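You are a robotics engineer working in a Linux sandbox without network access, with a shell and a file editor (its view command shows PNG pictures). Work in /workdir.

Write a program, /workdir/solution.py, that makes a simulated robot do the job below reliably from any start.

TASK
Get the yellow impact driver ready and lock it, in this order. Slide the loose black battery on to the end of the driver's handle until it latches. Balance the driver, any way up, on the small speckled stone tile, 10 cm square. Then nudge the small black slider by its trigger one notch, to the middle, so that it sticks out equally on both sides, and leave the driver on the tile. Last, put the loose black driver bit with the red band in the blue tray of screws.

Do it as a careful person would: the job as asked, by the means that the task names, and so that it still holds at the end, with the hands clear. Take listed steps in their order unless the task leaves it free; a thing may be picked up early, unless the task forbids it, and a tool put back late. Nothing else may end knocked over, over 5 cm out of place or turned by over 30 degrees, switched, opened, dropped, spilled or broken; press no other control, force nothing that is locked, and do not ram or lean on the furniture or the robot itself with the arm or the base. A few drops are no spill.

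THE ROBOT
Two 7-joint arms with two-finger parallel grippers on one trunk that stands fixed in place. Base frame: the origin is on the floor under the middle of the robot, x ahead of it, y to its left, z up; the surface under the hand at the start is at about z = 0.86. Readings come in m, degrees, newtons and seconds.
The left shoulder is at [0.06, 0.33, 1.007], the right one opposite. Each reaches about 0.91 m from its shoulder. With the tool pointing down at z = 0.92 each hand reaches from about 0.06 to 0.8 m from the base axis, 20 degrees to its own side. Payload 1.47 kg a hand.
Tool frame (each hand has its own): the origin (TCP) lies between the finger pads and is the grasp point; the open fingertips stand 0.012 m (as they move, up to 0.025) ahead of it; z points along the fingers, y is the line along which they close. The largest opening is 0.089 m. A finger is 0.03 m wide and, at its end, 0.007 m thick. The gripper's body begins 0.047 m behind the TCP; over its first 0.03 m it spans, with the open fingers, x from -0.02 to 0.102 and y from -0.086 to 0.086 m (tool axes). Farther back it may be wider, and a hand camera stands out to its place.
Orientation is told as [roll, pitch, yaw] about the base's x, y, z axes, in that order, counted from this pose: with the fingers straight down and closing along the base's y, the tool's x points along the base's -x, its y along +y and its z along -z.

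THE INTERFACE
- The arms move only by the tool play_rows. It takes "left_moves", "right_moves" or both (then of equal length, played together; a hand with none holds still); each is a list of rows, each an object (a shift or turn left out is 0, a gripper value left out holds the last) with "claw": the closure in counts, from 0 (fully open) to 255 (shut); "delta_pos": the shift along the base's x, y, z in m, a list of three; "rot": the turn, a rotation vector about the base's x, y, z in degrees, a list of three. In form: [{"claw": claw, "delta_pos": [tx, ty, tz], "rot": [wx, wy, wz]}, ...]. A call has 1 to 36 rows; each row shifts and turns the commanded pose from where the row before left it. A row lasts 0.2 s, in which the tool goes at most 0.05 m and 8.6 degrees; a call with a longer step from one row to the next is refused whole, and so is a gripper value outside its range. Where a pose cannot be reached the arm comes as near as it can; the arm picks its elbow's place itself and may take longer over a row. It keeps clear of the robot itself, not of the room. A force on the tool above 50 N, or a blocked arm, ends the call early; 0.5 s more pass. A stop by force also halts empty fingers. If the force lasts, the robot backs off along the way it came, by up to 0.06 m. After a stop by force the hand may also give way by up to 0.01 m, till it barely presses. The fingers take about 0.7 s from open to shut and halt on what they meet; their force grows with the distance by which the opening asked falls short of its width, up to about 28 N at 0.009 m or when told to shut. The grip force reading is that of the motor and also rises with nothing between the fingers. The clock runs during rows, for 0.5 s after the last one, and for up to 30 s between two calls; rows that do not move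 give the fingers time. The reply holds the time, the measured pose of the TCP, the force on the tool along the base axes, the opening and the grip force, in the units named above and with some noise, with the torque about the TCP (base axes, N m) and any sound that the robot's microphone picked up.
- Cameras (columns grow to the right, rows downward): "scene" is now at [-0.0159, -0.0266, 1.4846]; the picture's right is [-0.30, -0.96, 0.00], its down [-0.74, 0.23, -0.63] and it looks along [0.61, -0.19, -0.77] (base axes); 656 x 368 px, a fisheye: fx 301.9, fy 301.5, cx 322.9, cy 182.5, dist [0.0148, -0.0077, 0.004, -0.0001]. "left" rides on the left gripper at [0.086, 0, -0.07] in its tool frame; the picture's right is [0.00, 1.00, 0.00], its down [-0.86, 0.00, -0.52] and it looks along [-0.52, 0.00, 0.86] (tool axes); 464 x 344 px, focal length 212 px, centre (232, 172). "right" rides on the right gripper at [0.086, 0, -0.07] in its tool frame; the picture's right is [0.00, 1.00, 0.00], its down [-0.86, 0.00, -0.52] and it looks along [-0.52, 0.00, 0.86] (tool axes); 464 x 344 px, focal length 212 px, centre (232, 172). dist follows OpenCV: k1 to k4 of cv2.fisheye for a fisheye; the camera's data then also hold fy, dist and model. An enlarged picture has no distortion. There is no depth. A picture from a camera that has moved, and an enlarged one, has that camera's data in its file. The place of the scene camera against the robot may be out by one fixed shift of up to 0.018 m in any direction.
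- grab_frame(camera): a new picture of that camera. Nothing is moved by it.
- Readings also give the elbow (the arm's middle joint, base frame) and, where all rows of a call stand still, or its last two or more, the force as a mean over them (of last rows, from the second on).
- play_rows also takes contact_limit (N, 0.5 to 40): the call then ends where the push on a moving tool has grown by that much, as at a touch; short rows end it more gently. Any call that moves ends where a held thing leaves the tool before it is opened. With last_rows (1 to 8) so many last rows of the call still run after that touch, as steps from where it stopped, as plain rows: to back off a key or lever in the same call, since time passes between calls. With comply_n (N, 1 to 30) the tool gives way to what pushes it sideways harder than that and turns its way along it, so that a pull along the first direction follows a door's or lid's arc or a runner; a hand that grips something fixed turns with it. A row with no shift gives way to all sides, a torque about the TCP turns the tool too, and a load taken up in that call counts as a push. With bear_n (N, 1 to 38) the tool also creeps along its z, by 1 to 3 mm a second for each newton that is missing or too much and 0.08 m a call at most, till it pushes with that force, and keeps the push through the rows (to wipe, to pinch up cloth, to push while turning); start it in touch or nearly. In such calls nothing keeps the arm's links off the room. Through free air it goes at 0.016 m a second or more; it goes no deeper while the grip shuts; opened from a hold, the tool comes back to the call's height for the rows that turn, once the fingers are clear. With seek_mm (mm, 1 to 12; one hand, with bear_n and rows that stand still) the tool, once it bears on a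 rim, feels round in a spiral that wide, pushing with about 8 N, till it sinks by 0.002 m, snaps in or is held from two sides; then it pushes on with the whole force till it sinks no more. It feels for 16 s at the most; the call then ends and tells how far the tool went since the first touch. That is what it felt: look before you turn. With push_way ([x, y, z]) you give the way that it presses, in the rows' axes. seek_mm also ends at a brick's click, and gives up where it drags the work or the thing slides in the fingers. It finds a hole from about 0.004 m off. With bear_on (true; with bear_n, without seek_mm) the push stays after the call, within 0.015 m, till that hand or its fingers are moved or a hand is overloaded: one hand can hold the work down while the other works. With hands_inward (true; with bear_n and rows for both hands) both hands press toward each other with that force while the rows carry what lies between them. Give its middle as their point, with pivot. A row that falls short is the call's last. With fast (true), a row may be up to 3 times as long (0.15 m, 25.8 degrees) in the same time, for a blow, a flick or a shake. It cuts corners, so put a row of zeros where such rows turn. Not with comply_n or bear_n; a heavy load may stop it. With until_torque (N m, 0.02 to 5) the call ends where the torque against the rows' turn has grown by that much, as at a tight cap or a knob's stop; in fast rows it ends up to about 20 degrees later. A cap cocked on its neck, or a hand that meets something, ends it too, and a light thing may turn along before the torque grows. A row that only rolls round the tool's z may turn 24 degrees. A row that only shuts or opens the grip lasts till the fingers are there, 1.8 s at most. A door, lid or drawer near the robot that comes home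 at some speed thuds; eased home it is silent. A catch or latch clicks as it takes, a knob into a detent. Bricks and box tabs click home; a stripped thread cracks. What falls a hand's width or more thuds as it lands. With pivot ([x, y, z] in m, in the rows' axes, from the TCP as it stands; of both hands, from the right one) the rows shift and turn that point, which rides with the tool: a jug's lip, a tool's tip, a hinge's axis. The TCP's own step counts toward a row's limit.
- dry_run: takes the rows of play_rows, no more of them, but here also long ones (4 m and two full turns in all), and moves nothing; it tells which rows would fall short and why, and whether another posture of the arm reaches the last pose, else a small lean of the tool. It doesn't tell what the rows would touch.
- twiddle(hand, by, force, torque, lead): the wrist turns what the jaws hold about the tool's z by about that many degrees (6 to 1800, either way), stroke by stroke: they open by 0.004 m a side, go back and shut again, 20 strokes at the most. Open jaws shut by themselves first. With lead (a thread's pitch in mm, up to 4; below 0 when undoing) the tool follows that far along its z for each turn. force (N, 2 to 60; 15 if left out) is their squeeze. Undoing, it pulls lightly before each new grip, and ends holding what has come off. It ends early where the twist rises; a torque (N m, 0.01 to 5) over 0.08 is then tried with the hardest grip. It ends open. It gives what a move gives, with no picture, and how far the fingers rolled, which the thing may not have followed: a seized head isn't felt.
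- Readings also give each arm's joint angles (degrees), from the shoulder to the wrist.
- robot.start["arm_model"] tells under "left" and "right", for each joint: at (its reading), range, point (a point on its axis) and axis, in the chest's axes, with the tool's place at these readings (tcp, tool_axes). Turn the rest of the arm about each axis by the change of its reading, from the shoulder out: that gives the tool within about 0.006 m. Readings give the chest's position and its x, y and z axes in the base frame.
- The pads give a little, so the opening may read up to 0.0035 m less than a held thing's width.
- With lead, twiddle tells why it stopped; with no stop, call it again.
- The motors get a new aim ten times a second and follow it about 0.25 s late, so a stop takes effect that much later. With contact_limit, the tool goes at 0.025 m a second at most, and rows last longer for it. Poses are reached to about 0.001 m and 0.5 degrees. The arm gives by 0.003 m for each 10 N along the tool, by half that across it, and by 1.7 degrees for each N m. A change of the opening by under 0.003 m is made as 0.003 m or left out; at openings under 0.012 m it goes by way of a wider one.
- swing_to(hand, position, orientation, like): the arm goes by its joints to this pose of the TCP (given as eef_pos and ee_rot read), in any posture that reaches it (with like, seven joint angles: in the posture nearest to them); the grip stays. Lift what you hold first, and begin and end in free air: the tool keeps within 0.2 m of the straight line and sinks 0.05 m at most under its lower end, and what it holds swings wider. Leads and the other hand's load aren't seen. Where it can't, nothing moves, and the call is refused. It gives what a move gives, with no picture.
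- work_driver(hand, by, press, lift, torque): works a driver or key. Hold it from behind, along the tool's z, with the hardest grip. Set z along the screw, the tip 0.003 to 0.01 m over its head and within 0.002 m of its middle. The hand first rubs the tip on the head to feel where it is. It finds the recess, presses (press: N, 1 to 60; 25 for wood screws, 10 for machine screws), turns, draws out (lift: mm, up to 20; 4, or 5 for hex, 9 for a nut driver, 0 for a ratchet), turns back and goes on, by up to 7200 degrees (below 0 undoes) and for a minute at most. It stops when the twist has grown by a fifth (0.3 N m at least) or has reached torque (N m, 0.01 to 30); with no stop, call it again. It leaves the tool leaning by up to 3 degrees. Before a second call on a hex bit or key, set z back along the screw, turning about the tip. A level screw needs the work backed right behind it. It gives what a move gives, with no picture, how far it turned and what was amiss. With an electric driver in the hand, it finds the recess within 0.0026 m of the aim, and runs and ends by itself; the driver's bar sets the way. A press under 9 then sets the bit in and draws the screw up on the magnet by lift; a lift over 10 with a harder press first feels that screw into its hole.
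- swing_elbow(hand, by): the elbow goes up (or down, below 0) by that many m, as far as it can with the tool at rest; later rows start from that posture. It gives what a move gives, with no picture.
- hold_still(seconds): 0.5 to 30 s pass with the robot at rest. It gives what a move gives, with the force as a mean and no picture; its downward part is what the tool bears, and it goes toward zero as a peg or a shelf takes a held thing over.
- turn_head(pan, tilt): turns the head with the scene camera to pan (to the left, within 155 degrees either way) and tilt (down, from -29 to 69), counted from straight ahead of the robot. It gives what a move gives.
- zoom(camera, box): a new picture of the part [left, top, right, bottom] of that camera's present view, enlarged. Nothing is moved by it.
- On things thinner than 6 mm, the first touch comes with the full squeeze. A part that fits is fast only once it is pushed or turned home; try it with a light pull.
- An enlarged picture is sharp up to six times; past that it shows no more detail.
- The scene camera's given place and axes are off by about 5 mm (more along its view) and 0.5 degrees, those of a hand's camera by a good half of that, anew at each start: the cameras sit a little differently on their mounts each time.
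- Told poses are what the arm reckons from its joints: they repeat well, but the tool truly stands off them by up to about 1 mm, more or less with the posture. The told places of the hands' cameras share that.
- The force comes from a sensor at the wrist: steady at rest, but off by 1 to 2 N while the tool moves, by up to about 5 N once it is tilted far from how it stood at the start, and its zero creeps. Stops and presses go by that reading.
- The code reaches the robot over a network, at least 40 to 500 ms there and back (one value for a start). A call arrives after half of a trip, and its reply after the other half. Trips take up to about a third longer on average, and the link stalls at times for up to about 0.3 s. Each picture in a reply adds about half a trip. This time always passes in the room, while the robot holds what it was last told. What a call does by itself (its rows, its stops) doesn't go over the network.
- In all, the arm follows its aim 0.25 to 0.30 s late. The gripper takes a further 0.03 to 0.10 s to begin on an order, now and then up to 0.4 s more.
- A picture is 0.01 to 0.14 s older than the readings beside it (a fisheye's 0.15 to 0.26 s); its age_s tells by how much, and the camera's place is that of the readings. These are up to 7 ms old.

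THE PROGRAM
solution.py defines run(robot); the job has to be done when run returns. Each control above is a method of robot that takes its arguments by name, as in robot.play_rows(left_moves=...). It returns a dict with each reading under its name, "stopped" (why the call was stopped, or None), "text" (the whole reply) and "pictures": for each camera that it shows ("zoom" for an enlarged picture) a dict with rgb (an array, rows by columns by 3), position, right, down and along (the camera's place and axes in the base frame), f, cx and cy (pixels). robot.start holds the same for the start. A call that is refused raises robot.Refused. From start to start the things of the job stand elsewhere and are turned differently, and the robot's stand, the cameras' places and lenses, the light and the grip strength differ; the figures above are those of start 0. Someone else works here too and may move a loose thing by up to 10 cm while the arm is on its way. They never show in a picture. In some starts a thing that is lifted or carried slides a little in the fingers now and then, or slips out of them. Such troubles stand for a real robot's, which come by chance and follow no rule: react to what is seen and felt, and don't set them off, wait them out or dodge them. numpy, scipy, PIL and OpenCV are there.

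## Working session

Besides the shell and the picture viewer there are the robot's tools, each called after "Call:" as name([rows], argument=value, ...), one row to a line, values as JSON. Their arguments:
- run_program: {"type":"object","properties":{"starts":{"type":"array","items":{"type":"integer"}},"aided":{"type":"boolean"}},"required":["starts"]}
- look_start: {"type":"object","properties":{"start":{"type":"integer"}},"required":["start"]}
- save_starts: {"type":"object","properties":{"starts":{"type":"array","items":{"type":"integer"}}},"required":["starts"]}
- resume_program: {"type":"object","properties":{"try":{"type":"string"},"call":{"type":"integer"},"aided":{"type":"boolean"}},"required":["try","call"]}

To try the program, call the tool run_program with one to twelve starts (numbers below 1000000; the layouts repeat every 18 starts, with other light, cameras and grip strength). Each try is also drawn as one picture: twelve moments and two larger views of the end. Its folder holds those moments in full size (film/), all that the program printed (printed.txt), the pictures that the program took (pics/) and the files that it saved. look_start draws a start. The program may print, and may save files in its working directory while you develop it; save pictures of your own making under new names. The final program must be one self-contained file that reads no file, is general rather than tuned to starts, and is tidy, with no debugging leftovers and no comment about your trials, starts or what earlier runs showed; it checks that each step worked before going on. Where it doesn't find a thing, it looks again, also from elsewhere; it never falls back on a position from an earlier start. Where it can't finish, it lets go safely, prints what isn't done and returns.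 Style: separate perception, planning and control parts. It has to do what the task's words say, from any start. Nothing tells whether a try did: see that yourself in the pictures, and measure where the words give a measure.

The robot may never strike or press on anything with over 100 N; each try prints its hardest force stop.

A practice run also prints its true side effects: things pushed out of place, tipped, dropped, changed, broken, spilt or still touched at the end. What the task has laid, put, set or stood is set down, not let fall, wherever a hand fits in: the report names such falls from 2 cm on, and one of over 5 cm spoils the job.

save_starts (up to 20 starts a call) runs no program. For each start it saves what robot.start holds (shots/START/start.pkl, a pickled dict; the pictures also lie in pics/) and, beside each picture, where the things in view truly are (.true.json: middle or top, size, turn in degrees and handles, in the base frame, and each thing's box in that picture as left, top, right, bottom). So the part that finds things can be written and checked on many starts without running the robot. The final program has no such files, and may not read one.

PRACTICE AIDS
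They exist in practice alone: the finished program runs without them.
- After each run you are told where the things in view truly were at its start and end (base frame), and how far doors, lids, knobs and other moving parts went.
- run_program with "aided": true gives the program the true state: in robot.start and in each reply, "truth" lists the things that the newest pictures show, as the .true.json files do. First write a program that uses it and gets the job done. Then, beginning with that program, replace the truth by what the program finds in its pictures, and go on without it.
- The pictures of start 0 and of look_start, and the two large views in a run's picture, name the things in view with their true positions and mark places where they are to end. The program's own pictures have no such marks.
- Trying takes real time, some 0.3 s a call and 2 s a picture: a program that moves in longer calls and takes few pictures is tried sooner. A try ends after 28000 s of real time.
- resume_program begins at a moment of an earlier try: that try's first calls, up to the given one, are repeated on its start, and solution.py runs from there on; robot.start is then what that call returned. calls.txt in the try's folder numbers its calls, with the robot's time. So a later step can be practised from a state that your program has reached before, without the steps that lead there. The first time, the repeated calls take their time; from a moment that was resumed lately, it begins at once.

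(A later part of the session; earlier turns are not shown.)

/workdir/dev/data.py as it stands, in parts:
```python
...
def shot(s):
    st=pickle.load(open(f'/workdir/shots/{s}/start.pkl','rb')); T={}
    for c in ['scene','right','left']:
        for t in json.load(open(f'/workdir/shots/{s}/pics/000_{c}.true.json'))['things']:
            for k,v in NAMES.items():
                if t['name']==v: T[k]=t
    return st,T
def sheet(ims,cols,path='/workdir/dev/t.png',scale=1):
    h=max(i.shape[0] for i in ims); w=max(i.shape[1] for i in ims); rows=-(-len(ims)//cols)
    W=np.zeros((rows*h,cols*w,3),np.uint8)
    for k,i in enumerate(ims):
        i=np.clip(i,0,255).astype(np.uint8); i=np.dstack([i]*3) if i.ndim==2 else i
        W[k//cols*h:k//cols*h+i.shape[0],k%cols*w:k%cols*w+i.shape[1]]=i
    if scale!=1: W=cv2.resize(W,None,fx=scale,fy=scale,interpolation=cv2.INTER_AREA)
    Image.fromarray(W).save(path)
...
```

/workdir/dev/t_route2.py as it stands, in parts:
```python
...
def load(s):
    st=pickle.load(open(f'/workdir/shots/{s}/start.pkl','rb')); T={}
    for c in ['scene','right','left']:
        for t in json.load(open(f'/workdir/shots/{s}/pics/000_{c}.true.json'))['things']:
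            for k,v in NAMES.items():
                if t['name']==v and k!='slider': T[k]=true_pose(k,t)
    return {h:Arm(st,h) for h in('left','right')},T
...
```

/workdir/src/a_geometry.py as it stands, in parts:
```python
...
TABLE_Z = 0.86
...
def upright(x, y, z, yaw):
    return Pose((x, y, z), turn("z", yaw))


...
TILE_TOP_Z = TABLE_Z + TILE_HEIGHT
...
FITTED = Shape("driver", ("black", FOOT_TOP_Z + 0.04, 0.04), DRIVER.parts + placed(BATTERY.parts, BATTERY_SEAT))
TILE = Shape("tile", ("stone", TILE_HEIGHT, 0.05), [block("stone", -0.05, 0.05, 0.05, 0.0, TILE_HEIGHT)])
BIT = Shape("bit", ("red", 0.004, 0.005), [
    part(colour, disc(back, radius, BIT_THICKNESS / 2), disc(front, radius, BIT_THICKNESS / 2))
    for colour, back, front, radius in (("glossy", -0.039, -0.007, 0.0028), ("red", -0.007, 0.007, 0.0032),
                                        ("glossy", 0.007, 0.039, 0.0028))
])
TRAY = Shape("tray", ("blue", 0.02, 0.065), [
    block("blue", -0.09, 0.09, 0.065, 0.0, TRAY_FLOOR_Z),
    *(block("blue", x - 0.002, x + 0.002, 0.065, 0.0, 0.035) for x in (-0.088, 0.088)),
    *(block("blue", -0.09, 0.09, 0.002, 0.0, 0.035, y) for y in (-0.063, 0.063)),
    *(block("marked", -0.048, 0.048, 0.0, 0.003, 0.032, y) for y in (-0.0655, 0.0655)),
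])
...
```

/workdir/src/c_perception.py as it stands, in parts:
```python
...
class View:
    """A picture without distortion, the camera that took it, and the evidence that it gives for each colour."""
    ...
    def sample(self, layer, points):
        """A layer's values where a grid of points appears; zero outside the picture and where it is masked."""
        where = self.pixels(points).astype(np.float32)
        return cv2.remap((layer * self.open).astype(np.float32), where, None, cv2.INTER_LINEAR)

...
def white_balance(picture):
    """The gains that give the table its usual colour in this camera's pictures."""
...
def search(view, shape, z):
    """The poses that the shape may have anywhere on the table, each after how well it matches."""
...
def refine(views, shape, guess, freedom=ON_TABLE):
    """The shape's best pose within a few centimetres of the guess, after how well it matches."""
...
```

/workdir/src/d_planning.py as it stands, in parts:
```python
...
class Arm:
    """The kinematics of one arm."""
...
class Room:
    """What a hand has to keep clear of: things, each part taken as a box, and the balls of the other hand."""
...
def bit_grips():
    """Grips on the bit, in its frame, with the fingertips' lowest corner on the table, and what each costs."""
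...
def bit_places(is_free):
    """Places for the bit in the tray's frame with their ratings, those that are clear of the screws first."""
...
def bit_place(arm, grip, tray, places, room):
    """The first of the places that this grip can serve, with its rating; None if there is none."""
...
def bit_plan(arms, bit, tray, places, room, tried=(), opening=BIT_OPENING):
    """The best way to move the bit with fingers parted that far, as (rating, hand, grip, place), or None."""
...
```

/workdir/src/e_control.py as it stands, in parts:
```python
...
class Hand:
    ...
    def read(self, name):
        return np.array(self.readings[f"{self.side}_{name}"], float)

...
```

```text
truly, at the end (base frame, m): yellow impact driver middle [0.44, 0.218, 0.968], turned -29.0 degrees; black countertop sample middle [0.422, 0.228, 0.87], turned 104.0 degrees; yellow impact driver direction slider middle [0.414, 0.232, 0.938], slid to -0.0002 (shut -0.004, open 0.004); driver bit middle [0.585, 0.019, 0.867], turned 90.0 degrees; screw tray middle [0.57, 0.05, 0.877], turned -90.0 degrees; yellow impact driver battery middle [0.413, 0.233, 1.079], turned -29.0 degrees; yellow impact driver trigger middle [0.433, 0.222, 0.958], slid to -0.0 (shut 0.0, open 0.008); caulking gun trigger middle [0.375, -0.304, 0.878], turned to -0.0 degrees (shut 0.0, open 20.0); caulking gun middle [0.363, -0.362, 0.881], turned 10.0 degrees; tack cloth middle [0.318, 0.397, 0.863], its own corners [[0.39, 0.486, 0.864], [0.233, 0.469, 0.863], [0.248, 0.312, 0.863], [0.404, 0.329, 0.864]], 100% lying open; cabinet screw middle [0.541, 0.099, 0.868], turned -88.0 degrees; microfiber cloth middle [0.551, 0.33, 0.866], its own corners [[0.601, 0.431, 0.863], [0.598, 0.43, 0.869], [0.595, 0.231, 0.869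], [0.599, 0.231, 0.863]], 52% lying open; cabinet screw middle [0.562, 0.097, 0.868], turned -94.0 degrees; cabinet screw middle [0.582, 0.097, 0.868], turned -96.0 degrees
truly, parts that move: yellow impact driver direction slider slides from -4 (shut) to 4 (open) mm: 4 at the start, -0.2 to 4 on the way, -0.2 at the end; yellow impact driver trigger slides from 0 (shut) to 8 (open) mm: -0 at the start, -0 to -0 on the way, -0 at the end; yellow impact driver battery gauge button slides from 0 (shut) to 3 (open) mm: -0 at the start, -0 to -0 on the way, -0 at the end; caulking gun trigger turns from 0 (shut) to 20 (open) degrees: -0 at the start, -0 to -0 on the way, -0 at the end; yellow impact driver battery release catch slides from 0 (shut) to 3 (open) mm: -0 at the start, -0 to -0 on the way, -0 at the end
The battery is latched.
The driver stands on the tile.
The slider is 0.0 mm from the middle.
Setback: the left hand was stopped in row 3 (left hand): the held thing left the tool; the commanded pose is now the measured one.
The bit lies in the tray.
The job is done.

start 97: the program ran to its end; ended at 304 s after 232 calls; force stops 0; side effects: none; picture: runs/040_start97/film.png
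truly, at the start (base frame, m): yellow impact driver middle [0.39, -0.1, 0.948], turned 180.0 degrees; black countertop sample middle [0.395, 0.24, 0.87], turned -72.0 degrees; yellow impact driver direction slider middle [0.419, -0.096, 0.918], slid to 0.004 (shut -0.004, open 0.004); driver bit middle [0.259, 0.206, 0.864], turned 134.0 degrees; screw tray middle [0.57, 0.05, 0.877], turned -90.0 degrees; yellow impact driver trigger middle [0.398, -0.1, 0.938], slid to -0.0 (shut 0.0, open 0.008); yellow impact driver battery middle [0.315, -0.03, 0.883], turned 180.0 degrees; yellow impact driver battery gauge button middle [0.256, -0.012, 0.892], slid to -0.0 (shut 0.0, open 0.003); cabinet screw middle [0.541, 0.099, 0.868], turned -88.0 degrees; cabinet screw middle [0.562, 0.097, 0.868], turned -94.0 degrees; caulking gun trigger middle [0.375, -0.304, 0.878], turned to -0.0 degrees (shut 0.0, open 20.0); cabinet screw middle [0.542, 0.029, 0.868], turned -85.0 degrees; cabinet screw middle [0.582, 0.097, 0.868], turned -96.0 degrees; cabinet screw middle [0.56, 0.029, 0.868], turned -88.0 degrees; tack cloth middle [0.318, 0.396, 0.863], its own corners [[0.39, 0.486, 0.864], [0.234, 0.469, 0.863], [0.248, 0.312, 0.863], [0.404, 0.329, 0.864]], 100% lying open; microfiber cloth middle [0.551, 0.33, 0.866], its own corners [[0.601, 0.431, 0.863], [0.598, 0.43, 0.869], [0.595, 0.231, 0.869], [0.599, 0.231, 0.863]], 52% lying open
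truly, at the end (base frame, m): yellow impact driver middle [0.417, 0.235, 0.968], turned -29.0 degrees; black countertop sample middle [0.395, 0.24, 0.87], turned -72.0 degrees; yellow impact driver direction slider middle [0.392, 0.249, 0.938], slid to 0.0003 (shut -0.004, open 0.004); driver bit middle [0.586, 0.021, 0.867], turned 90.0 degrees; screw tray middle [0.57, 0.05, 0.877], turned -90.0 degrees; yellow impact driver battery middle [0.391, 0.25, 1.079], turned -30.0 degrees; yellow impact driver trigger middle [0.41, 0.239, 0.958], slid to -0.0 (shut 0.0, open 0.008); caulking gun trigger middle [0.375, -0.304, 0.878], turned to -0.0 degrees (shut 0.0, open 20.0); caulking gun middle [0.363, -0.363, 0.881], turned 10.0 degrees; tack cloth middle [0.318, 0.396, 0.863], its own corners [[0.39, 0.486, 0.864], [0.234, 0.469, 0.863], [0.248, 0.312, 0.863], [0.404, 0.329, 0.864]], 100% lying open; cabinet screw middle [0.541, 0.098, 0.868], turned -88.0 degrees; microfiber cloth middle [0.551, 0.33, 0.866], its own corners [[0.601, 0.431, 0.863], [0.598, 0.43, 0.869], [0.595, 0.231, 0.869], [0.599, 0.231, 0.863]], 52% lying open; cabinet screw middle [0.562, 0.097, 0.868], turned -94.0 degrees; cabinet screw middle [0.582, 0.097, 0.868], turned -96.0 degrees
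truly, parts that move: yellow impact driver direction slider slides from -4 (shut) to 4 (open) mm: 4 at the start, 0.3 to 4 on the way, 0.3 at the end; yellow impact driver trigger slides from 0 (shut) to 8 (open) mm: -0 at the start, -0 to -0 on the way, -0 at the end; yellow impact driver battery gauge button slides from 0 (shut) to 3 (open) mm: -0 at the start, -0 to -0 on the way, -0 at the end; caulking gun trigger turns from 0 (shut) to 20 (open) degrees: -0 at the start, -0 to -0 on the way, -0 at the end; yellow impact driver battery release catch slides from 0 (shut) to 3 (open) mm: -0 at the start, -0 to -0 on the way, -0 at the end
The battery is latched.
The driver stands on the tile.
The slider is 0.3 mm from the middle.
The bit lies in the tray.
The job is done.

start 98: the program ran to its end; ended at 373 s after 237 calls; force stops 0; side effects: none; picture: runs/040_start98/film.png
truly, at the start (base frame, m): yellow impact driver middle [0.44, -0.1, 0.948], turned 180.0 degrees; black countertop sample middle [0.376, 0.082, 0.87], turned 16.0 degrees; yellow impact driver direction slider middle [0.469, -0.096, 0.918], slid to 0.004 (shut -0.004, open 0.004); driver bit middle [0.477, -0.044, 0.864], turned 14.0 degrees; screw tray middle [0.62, 0.05, 0.877], turned -90.0 degrees; yellow impact driver trigger middle [0.448, -0.1, 0.938], slid to -0.0 (shut 0.0, open 0.008); yellow impact driver battery middle [0.365, -0.03, 0.883], turned -180.0 degrees; caulking gun trigger middle [0.425, -0.304, 0.878], turned to -0.0 degrees (shut 0.0, open 20.0); yellow impact driver battery release catch middle [0.306, -0.03, 0.873], slid to -0.0 (shut 0.0, open 0.003); caulking gun middle [0.413, -0.362, 0.881], turned 10.0 degrees
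truly, at the end (base frame, m): yellow impact driver middle [0.394, 0.071, 0.968], turned -30.0 degrees; black countertop sample middle [0.376, 0.082, 0.87], turned 16.0 degrees; yellow impact driver direction slider middle [0.369, 0.086, 0.938], slid to -0.0002 (shut -0.004, open 0.004); driver bit middle [0.657, 0.022, 0.867], turned -90.0 degrees; screw tray middle [0.62, 0.05, 0.877], turned -90.0 degrees; yellow impact driver battery middle [0.368, 0.086, 1.079], turned -30.0 degrees; yellow impact driver trigger middle [0.388, 0.075, 0.958], slid to -0.0 (shut 0.0, open 0.008); caulking gun trigger middle [0.425, -0.304, 0.878], turned to -0.0 degrees (shut 0.0, open 20.0); caulking gun middle [0.413, -0.362, 0.881], turned 10.0 degrees; tack cloth middle [0.368, 0.397, 0.863], its own corners [[0.44, 0.486, 0.864], [0.283, 0.469, 0.863], [0.298, 0.312, 0.863], [0.454, 0.329, 0.864]], 100% lying open
truly, parts that move: yellow impact driver direction slider slides from -4 (shut) to 4 (open) mm: 4 at the start, -0.2 to 4 on the way, -0.2 at the end; yellow impact driver trigger slides from 0 (shut) to 8 (open) mm: -0 at the start, -0 to -0 on the way, -0 at the end; caulking gun trigger turns from 0 (shut) to 20 (open) degrees: -0 at the start, -0 to -0 on the way, -0 at the end; yellow impact driver battery release catch slides from 0 (shut) to 3 (open) mm: -0 at the start, -0 to -0 on the way, -0 at the end; yellow impact driver battery gauge button slides from 0 (shut) to 3 (open) mm: -0 at the start, -0 to -0 on the way, -0 at the end
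The battery is latched.
The driver stands on the tile.
The slider is 0.2 mm from the middle.
The bit lies in the tray.
The job is done.

start 99: the program ran to its end; ended at 381 s after 246 calls; force stops 0; side effects: none; picture: runs/040_start99/film.png
truly, at the start (base frame, m): yellow impact driver middle [0.44, -0.1, 0.948], turned 180.0 degrees; black countertop sample middle [0.421, 0.226, 0.87], turned 82.0 degrees; yellow impact driver direction slider middle [0.469, -0.096, 0.918], slid to 0.004 (shut -0.004, open 0.004); driver bit middle [0.468, 0.032, 0.864], turned -14.0 degrees; screw tray middle [0.62, 0.05, 0.877], turned -90.0 degrees; yellow impact driver trigger middle [0.448, -0.1, 0.938], slid to -0.0 (shut 0.0, open 0.008); yellow impact driver battery middle [0.365, -0.03, 0.883], turned -180.0 degrees; yellow impact driver battery release catch middle [0.306, -0.03, 0.873], slid to -0.0 (shut 0.0, open 0.003); caulking gun trigger middle [0.425, -0.304, 0.878], turned to -0.0 degrees (shut 0.0, open 20.0); caulking gun middle [0.413, -0.362, 0.881], turned 10.0 degrees; tack cloth middle [0.368, 0.397, 0.863], its own corners [[0.44, 0.486, 0.864], [0.283, 0.469, 0.863], [0.298, 0.312, 0.863], [0.454, 0.329, 0.864]], 100% lying open; cabinet screw middle [0.591, 0.099, 0.868], turned -88.0 degrees; cabinet screw middle [0.612, 0.097, 0.868], turned -94.0 degrees; cabinet screw middle [0.592, 0.029, 0.868], turned -85.0 degrees; cabinet screw middle [0.632, 0.097, 0.868], turned -96.0 degrees; cabinet screw middle [0.61, 0.03, 0.868], turned -88.0 degrees
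truly, at the end (base frame, m): yellow impact driver middle [0.444, 0.218, 0.968], turned -30.0 degrees; black countertop sample middle [0.421, 0.226, 0.87], turned 82.0 degrees; yellow impact driver direction slider middle [0.419, 0.232, 0.938], slid to 0.0002 (shut -0.004, open 0.004); driver bit middle [0.64, 0.024, 0.867], turned -89.0 degrees; screw tray middle [0.62, 0.05, 0.877], turned -90.0 degrees; yellow impact driver battery middle [0.418, 0.233, 1.079], turned -30.0 degrees; yellow impact driver trigger middle [0.437, 0.221, 0.958], slid to -0.0 (shut 0.0, open 0.008); caulking gun trigger middle [0.425, -0.304, 0.878], turned to -0.0 degrees (shut 0.0, open 20.0); caulking gun middle [0.413, -0.362, 0.881], turned 10.0 degrees; tack cloth middle [0.368, 0.397, 0.863], its own corners [[0.44, 0.486, 0.864], [0.283, 0.469, 0.863], [0.298, 0.312, 0.863], [0.454, 0.329, 0.864]], 100% lying open
truly, parts that move: yellow impact driver direction slider slides from -4 (shut) to 4 (open) mm: 4 at the start, 0.2 to 4 on the way, 0.2 at the end; yellow impact driver trigger slides from 0 (shut) to 8 (open) mm: -0 at the start, -0 to -0 on the way, -0 at the end; yellow impact driver battery release catch slides from 0 (shut) to 3 (open) mm: -0 at the start, -0 to -0 on the way, -0 at the end; caulking gun trigger turns from 0 (shut) to 20 (open) degrees: -0 at the start, -0 to -0 on the way, -0 at the end; yellow impact driver battery gauge button slides from 0 (shut) to 3 (open) mm: -0 at the start, -0 to -0 on the way, -0 at the end
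The battery is latched.
The driver stands on the tile.
The slider is 0.2 mm from the middle.
The bit lies in the tray.
The job is done.

start 100: the program ran to its end; ended at 318 s after 252 calls; force stops 0; side effects: none; picture: runs/040_start100/film.png
truly, at the start (base frame, m): yellow impact driver middle [0.608, -0.184, 0.948], turned -81.0 degrees; black countertop sample middle [0.481, 0.221, 0.87], turned 171.0 degrees; yellow impact driver direction slider middle [0.6, -0.156, 0.918], slid to 0.004 (shut -0.004, open 0.004); driver bit middle [0.306, 0.264, 0.864], turned -119.0 degrees; screw tray middle [0.62, 0.1, 0.877], turned -90.0 degrees; yellow impact driver battery middle [0.365, 0.02, 0.883], turned -180.0 degrees; caulking gun trigger middle [0.425, -0.254, 0.878], turned to -0.0 degrees (shut 0.0, open 20.0); yellow impact driver trigger middle [0.607, -0.176, 0.938], slid to -0.0 (shut 0.0, open 0.008); caulking gun middle [0.413, -0.312, 0.881], turned 10.0 degrees; cabinet screw middle [0.591, 0.149, 0.868], turned -88.0 degrees; cabinet screw middle [0.592, 0.079, 0.868], turned -85.0 degrees; cabinet screw middle [0.61, 0.08, 0.868], turned -88.0 degrees; cabinet screw middle [0.612, 0.147, 0.868], turned -94.0 degrees; cabinet screw middle [0.632, 0.147, 0.868], turned -96.0 degrees
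truly, at the end (base frame, m): yellow impact driver middle [0.496, 0.21, 0.968], turned -45.0 degrees; black countertop sample middle [0.481, 0.221, 0.87], turned 171.0 degrees; yellow impact driver direction slider middle [0.475, 0.23, 0.938], slid to 0.0005 (shut -0.004, open 0.004); driver bit middle [0.64, 0.075, 0.867], turned -89.0 degrees; screw tray middle [0.62, 0.1, 0.877], turned -90.0 degrees; yellow impact driver battery middle [0.475, 0.231, 1.079], turned -44.0 degrees; yellow impact driver trigger middle [0.49, 0.215, 0.958], slid to -0.0 (shut 0.0, open 0.008); caulking gun middle [0.413, -0.312, 0.881], turned 10.0 degrees; caulking gun trigger middle [0.425, -0.254, 0.878], turned to -0.0 degrees (shut 0.0, open 20.0); tack cloth middle [0.368, 0.447, 0.863], its own corners [[0.44, 0.536, 0.864], [0.283, 0.519, 0.863], [0.298, 0.362, 0.863], [0.454, 0.379, 0.864]], 100% lying open; cabinet screw middle [0.591, 0.149, 0.868], turned -88.0 degrees
truly, parts that move: yellow impact driver direction slider slides from -4 (shut) to 4 (open) mm: 4 at the start, 0.5 to 4 on the way, 0.5 at the end; caulking gun trigger turns from 0 (shut) to 20 (open) degrees: -0 at the start, -0 to -0 on the way, -0 at the end; yellow impact driver trigger slides from 0 (shut) to 8 (open) mm: -0 at the start, -0 to -0 on the way, -0 at the end; yellow impact driver battery gauge button slides from 0 (shut) to 3 (open) mm: -0 at the start, -0 to -0 on the way, -0 at the end; yellow impact driver battery release catch slides from 0 (shut) to 3 (open) mm: -0 at the start, -0 to -0 on the way, -0 at the end
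The battery is latched.
The driver stands on the tile.
The slider is 0.0 mm from the middle.
The bit lies in the tray.
The job is done.

start 101: the program ran to its end; ended at 324 s after 251 calls; force stops 0; side effects: none; picture: runs/040_start101/film.png
truly, at the start (base frame, m): yellow impact driver middle [0.543, -0.315, 0.948], turned -91.0 degrees; black countertop sample middle [0.406, 0.149, 0.87], turned -34.0 degrees; yellow impact driver direction slider middle [0.54, -0.286, 0.918], slid to 0.004 (shut -0.004, open 0.004); driver bit middle [0.295, 0.021, 0.864], turned -108.0 degrees; screw tray middle [0.505, -0.048, 0.877], turned 105.0 degrees; yellow impact driver battery middle [0.315, -0.08, 0.883], turned 180.0 degrees; cabinet screw middle [0.509, -0.026, 0.868], turned 107.0 degrees; cabinet screw middle [0.526, -0.021, 0.868], turned 109.0 degrees; cabinet screw middle [0.505, -0.097, 0.868], turned 99.0 degrees; cabinet screw middle [0.547, -0.017, 0.868], turned 101.0 degrees; cabinet screw middle [0.525, -0.092, 0.868], turned 101.0 degrees; cabinet screw middle [0.545, -0.088, 0.868], turned 107.0 degrees; cabinet screw middle [0.564, -0.082, 0.868], turned 106.0 degrees; caulking gun trigger middle [0.375, -0.354, 0.878], turned to -0.0 degrees (shut 0.0, open 20.0); yellow impact driver trigger middle [0.543, -0.308, 0.938], slid to -0.0 (shut 0.0, open 0.008); caulking gun middle [0.363, -0.413, 0.881], turned 10.0 degrees
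truly, at the end (base frame, m): yellow impact driver middle [0.425, 0.141, 0.968], turned -30.0 degrees; black countertop sample middle [0.406, 0.149, 0.87], turned -34.0 degrees; yellow impact driver direction slider middle [0.4, 0.155, 0.938], slid to 0.0002 (shut -0.004, open 0.004); driver bit middle [0.473, -0.052, 0.867], turned -75.0 degrees; screw tray middle [0.505, -0.048, 0.877], turned 105.0 degrees; yellow impact driver battery middle [0.399, 0.156, 1.079], turned -30.0 degrees; yellow impact driver trigger middle [0.418, 0.145, 0.958], slid to -0.0 (shut 0.0, open 0.008); caulking gun trigger middle [0.375, -0.354, 0.878], turned to -0.0 degrees (shut 0.0, open 20.0); tack cloth middle [0.318, 0.346, 0.863], its own corners [[0.39, 0.436, 0.864], [0.234, 0.419, 0.863], [0.248, 0.262, 0.863], [0.404, 0.279, 0.864]], 100% lying open; caulking gun middle [0.363, -0.412, 0.881], turned 10.0 degrees; microfiber cloth middle [0.551, 0.28, 0.866], its own corners [[0.601, 0.381, 0.863], [0.598, 0.38, 0.869], [0.595, 0.181, 0.869], [0.599, 0.181, 0.863]], 52% lying open; cabinet screw middle [0.505, -0.097, 0.868], turned 99.0 degrees; cabinet screw middle [0.525, -0.092, 0.868], turned 101.0 degrees; cabinet screw middle [0.545, -0.088, 0.868], turned 107.0 degrees
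truly, parts that move: yellow impact driver direction slider slides from -4 (shut) to 4 (open) mm: 4 at the start, 0.2 to 4 on the way, 0.2 at the end; caulking gun trigger turns from 0 (shut) to 20 (open) degrees: -0 at the start, -0 to -0 on the way, -0 at the end; yellow impact driver trigger slides from 0 (shut) to 8 (open) mm: -0 at the start, -0 to -0 on the way, -0 at the end; yellow impact driver battery gauge button slides from 0 (shut) to 3 (open) mm: -0 at the start, -0 to -0 on the way, -0 at the end; yellow impact driver battery release catch slides from 0 (shut) to 3 (open) mm: -0 at the start, -0 to -0 on the way, -0 at the end
The battery is latched.
The driver stands on the tile.
The slider is 0.3 mm from the middle.
The bit lies in the tray.
The job is done.
```

View /workdir/runs/040_start91/film.png

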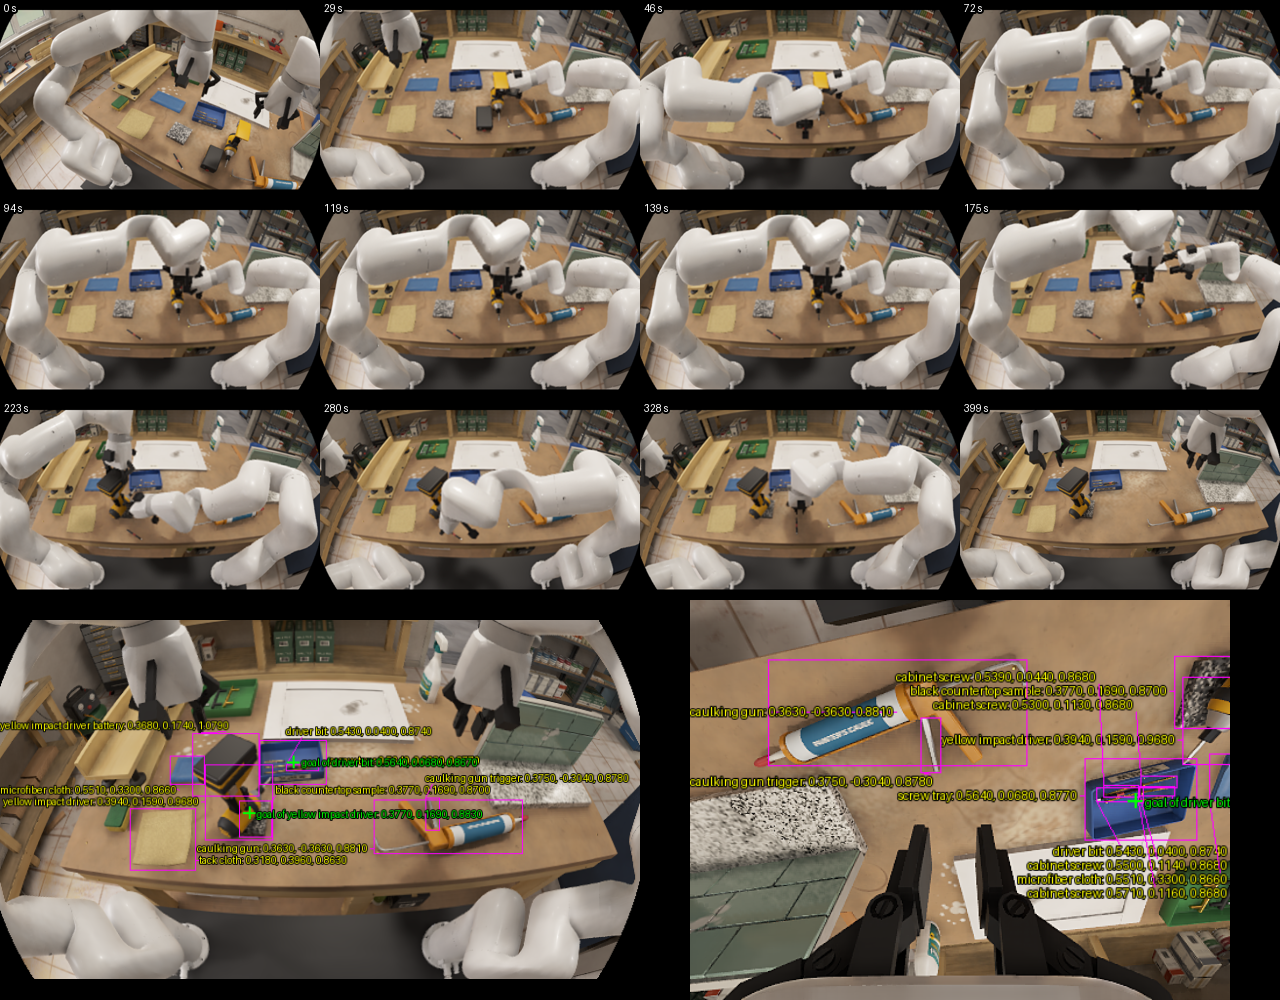

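```bash
cd /workdir; cp solution.py dev/final_v1.py; ls runs/040_start91 runs/040_start91/pics | tail -30 | tr '\n' ' '; tail -62 runs/040_start91/calls.txt | tr '\n' ';' | cut -c1-1800
```

```text
260_left.json 260_left.png 261_right.json 261_right.png 269_right.json 269_right.png 271_right.json 271_right.png 285_zoom.json 285_zoom.png 286_left.json 286_left.png 287_right.json 287_right.png 294_left.json 294_left.png 296_left.json 296_left.png 307_left.json 307_left.png 315_left.json 315_left.png 322_zoom.json 322_zoom.png 323_left.json 323_left.png 324_right.json 324_right.png 325_zoom.json 325_zoom.png 224 302.6 s zoom;225 303.1 s grab_frame;226 303.4 s grab_frame;227 309.5 s dry_run;228 311.8 s play_rows;229 313.0 s play_rows;230 313.3 s dry_run;231 318.5 s play_rows;232 319.5 s play_rows;233 319.9 s grab_frame;234 321.1 s play_rows;235 321.3 s grab_frame;236 323.6 s play_rows;237 324.9 s hold_still;238 327.3 s play_rows;239 328.3 s play_rows;240 329.7 s play_rows;241 330.8 s play_rows;242 332.0 s play_rows;243 332.3 s dry_run;244 335.3 s play_rows;245 335.6 s dry_run;246 340.7 s play_rows;247 341.9 s turn_head;248 342.1 s zoom;249 342.6 s grab_frame;250 342.9 s grab_frame;251 350.3 s dry_run;252 352.3 s play_rows;253 353.9 s play_rows;254 354.2 s dry_run;255 357.2 s play_rows;256 357.4 s grab_frame;257 359.4 s play_rows;258 359.6 s grab_frame;259 360.8 s play_rows;260 362.9 s play_rows;261 364.2 s hold_still;262 366.7 s play_rows;263 367.7 s play_rows;264 368.9 s play_rows;265 370.3 s play_rows;266 370.6 s dry_run;267 375.3 s play_rows;268 375.6 s grab_frame;269 376.9 s play_rows;270 378.5 s play_rows;271 381.5 s play_rows;272 382.4 s play_rows;273 383.7 s play_rows;274 384.8 s play_rows;275 386.2 s play_rows;276 386.4 s grab_frame;277 386.9 s dry_run;278 388.8 s play_rows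;279 389.8 s dry_run;280 393.4 s play_rows;281 394.6 s turn_head;282 394.9 s zoom;283 395.3 s grab_frame;284 395.7 s grab_frame;285 399.2 s zoom;
```

```bash
cd /workdir; python - <<'EOF'
exec(open('/workdir/dev/data.py').read())
d='runs/040_start91/pics/'
ims=[np.array(Image.open(d+n+'.png').convert('RGB')) for n in ('269_right','271_right','285_zoom','307_left','315_left','325_zoom')]
sheet([cv2.resize(i,(464,344)) for i in ims],3)
EOF
```

```text
(no output)
```

View /workdir/dev/t.png

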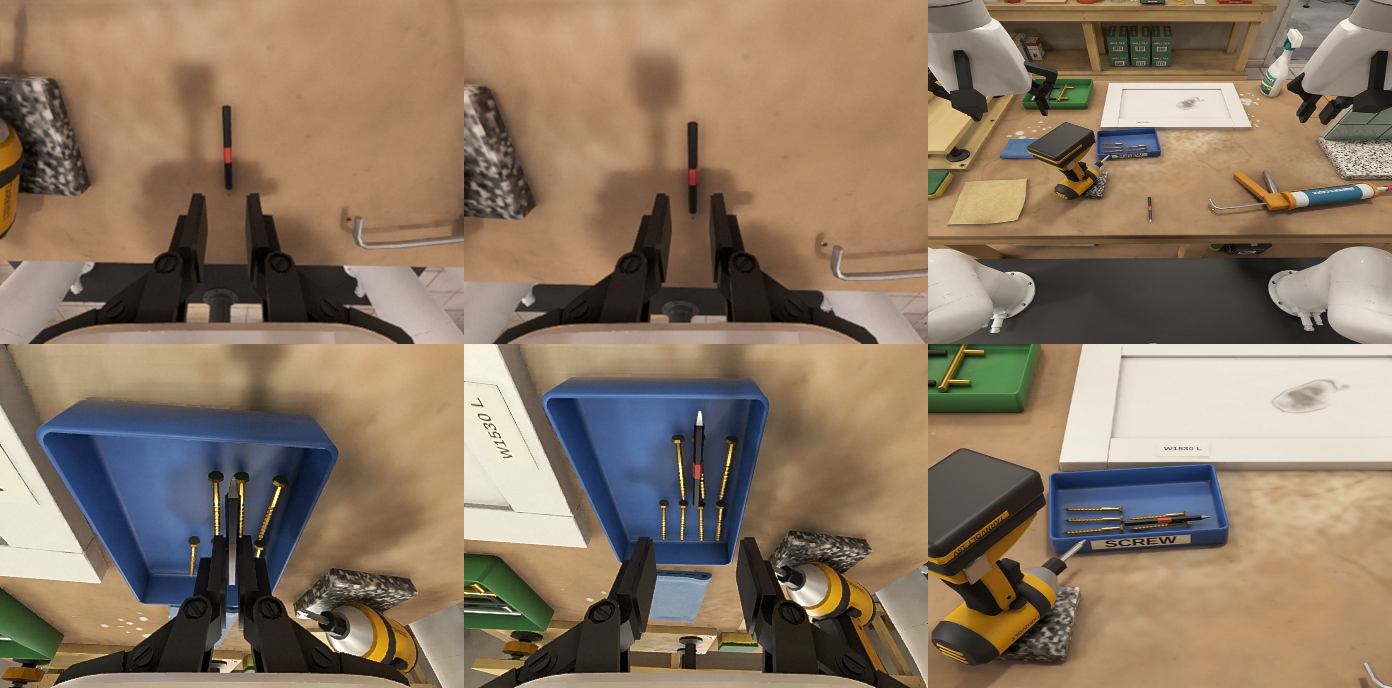

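```bash
cd /workdir; cat runs/040_start91/pics/285_zoom.json | head -c 600; echo; python - <<'EOF'
exec(open('/workdir/dev/data.py').read())
d='/workdir/runs/040_start91/pics/'
def pic(n):
    j=json.load(open(d+n+'.json')); p=dict(j); p['rgb']=np.array(Image.open(d+n+'.png').convert('RGB')); return p
p=pic('285_zoom'); print([k for k in p])
EOF
```

```text
{"position": [-0.0161, 0.0, 1.4795], "right": [0.0008, -1.0, 0.0], "down": [-0.8081, -0.0007, -0.5891], "along": [0.5891, 0.0005, -0.8081], "f": 398.9, "cx": 315.6, "cy": 324.2, "age_s": 0.194}
['position', 'right', 'down', 'along', 'f', 'cx', 'cy', 'age_s', 'rgb']
```

```bash
cd /workdir; python - <<'EOF'
exec(open('/workdir/dev/data.py').read())
d='/workdir/runs/040_start91/pics/'
def pic(n):
    j=json.load(open(d+n+'.json')); p=dict(j); p['rgb']=np.array(Image.open(d+n+'.png').convert('RGB')); return p
p=pic('285_zoom'); v=View(p,white_balance(p))
st,_=shot(1); arms={q:Arm(st,q) for q in('left','right')}
drv=upright(0.368,0.174,TILE_TOP_Z,-30); tile=upright(0.377,0.169,TABLE_Z,-3)
m,b=max(search(v,BIT,TABLE_Z),key=lambda x:x[0]); print('bit',m,b.p,b.yaw)
for yaw in(-84,96):
    tray=upright(0.564,0.068,TABLE_Z,yaw); seen=refine([v],TRAY,tray)[1]
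    places=bit_places(lambda q:v.sample(v.shares['blue'],seen(q)[None])[0])
    print([(round(float(r),2),(tray*P).p[:2].round(3).tolist()) for r,P in places[:4]])
    room=Room([(FITTED,drv),(TILE,tile),(TRAY,tray)])
    for side in('left','right'):
        for c,g in bit_grips()[:2]:
            f=bit_place(arms[side],g,tray,places,room); print(side,round(g.yaw),f and (round(float(f[0]),2),f[1].p[:2].round(3),round(f[1].yaw)))
    pl=bit_plan(arms,b,tray,places,room); print('plan',pl[0],pl[1],pl[3].p,pl[3].yaw)
EOF
```

```text
bit 0.87333226 [0.27989905 0.00375159 0.86      ] -177.92846735006626
[(0.97, [0.585, 0.04]), (0.96, [0.591, 0.041]), (0.96, [0.6, 0.072]), (0.96, [0.601, 0.057])]
left 0 None
left 180 None
right 0 (0.97, array([0.585, 0.04 ]), -84)
right 180 (0.97, array([0.585, 0.04 ]), -84)
plan 0.06913833945126488 right [0.58503725 0.04004586 0.864     ] -84.0
[(0.96, [0.585, 0.04]), (0.96, [0.591, 0.041]), (0.96, [0.6, 0.072]), (0.95, [0.597, 0.041])]
left 0 None
left 180 None
right 0 (0.96, array([0.585, 0.04 ]), 96)
right 180 (0.96, array([0.585, 0.04 ]), 96)
plan 0.06909946410984946 right [0.58503725 0.04004586 0.864     ] 96.00000000000001
```

```bash
cd /workdir; python - <<'EOF'
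exec(open('/workdir/dev/data.py').read())
import os
for run in ('040_start91','040_start96'):
    d=f'/workdir/runs/{run}/pics/'
    def pic(n):
        j=json.load(open(d+n+'.json')); p=dict(j); p['rgb']=np.array(Image.open(d+n+'.png').convert('RGB')); return p
    names=sorted(f[:-4] for f in os.listdir(d) if f.endswith('png'))[-24:]
    for n in names:
        p=pic(n)
        if p['position'][2]>1.15 and 'zoom' not in n: continue
        v=View(p,white_balance(p) if 'zoom' in n else 1.0); r=search(v,BIT,TABLE_Z)
        if r: m,b=max(r,key=lambda x:x[0]); print(run,n,np.round(p['position'],3),'bit',round(float(m),2),b.p[:2].round(4),round(b.yaw))
EOF
```

```text
040_start91 232_zoom [-0.016  0.     1.48 ] bit 0.85 [0.2343 0.1056] 56
040_start91 241_right [0.183 0.023 1.009] bit 0.85 [0.2436 0.1067] -124
040_start91 243_right [0.183 0.026 0.977] bit 0.84 [0.2432 0.1059] 56
040_start91 259_zoom [-0.016  0.     1.48 ] bit 0.86 [ 0.3575 -0.0129] 3
040_start91 269_right [ 0.446 -0.011  1.03 ] bit 0.88 [ 0.3653 -0.0091] -177
040_start91 271_right [ 0.451 -0.008  0.999] bit 0.77 [ 0.3655 -0.0089] -178
040_start91 285_zoom [-0.016  0.     1.48 ] bit 0.87 [0.2799 0.0038] -178
040_start91 294_left [ 1.830e-01 -1.000e-03  1.008e+00] bit 0.83 [0.2848 0.004 ] 2
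040_start91 296_left [0.186 0.001 0.977] bit 0.89 [0.2847 0.0041] 2
040_start91 315_left [ 0.554 -0.063  1.021] bit 0.5 [0.5423 0.0423] 94
040_start91 322_zoom [-0.016  0.     1.48 ] bit 0.44 [0.5408 0.0382] 95
040_start91 325_zoom [-0.016  0.     1.48 ] bit 0.66 [0.54   0.0397] -77
040_start96 253_zoom [-0.016  0.     1.48 ] bit 0.82 [0.3872 0.0675] 116
040_start96 262_left [ 0.425 -0.006  1.03 ] bit 0.86 [0.3899 0.0743] -66
040_start96 264_left [ 0.424 -0.004  1.   ] bit 0.85 [0.3892 0.0747] -65
040_start96 278_zoom [-0.016  0.     1.48 ] bit 0.7 [0.3914 0.0692] -65
040_start96 281_zoom [-0.016  0.     1.48 ] bit 0.88 [0.3909 0.0704] 115
040_start96 288_right [ 4.28e-01 -1.00e-03  1.03e+00] bit 0.85 [0.3941 0.0768] 115
040_start96 290_right [0.429 0.    0.999] bit 0.88 [0.3946 0.0769] 115
040_start96 301_right [ 0.587 -0.066  0.998] bit -0.19 [0.5887 0.0566] 89
040_start96 310_right [ 0.587 -0.062  1.035] bit 0.76 [0.585  0.0202] 90
040_start96 317_zoom [-0.016  0.     1.48 ] bit 0.4 [0.5838 0.0166] -92
040_start96 320_zoom [-0.016  0.     1.48 ] bit 0.71 [0.5843 0.0164] -88
040_start96 321_zoom [-0.016  0.     1.48 ] bit 0.77 [0.5843 0.0166] -91
```

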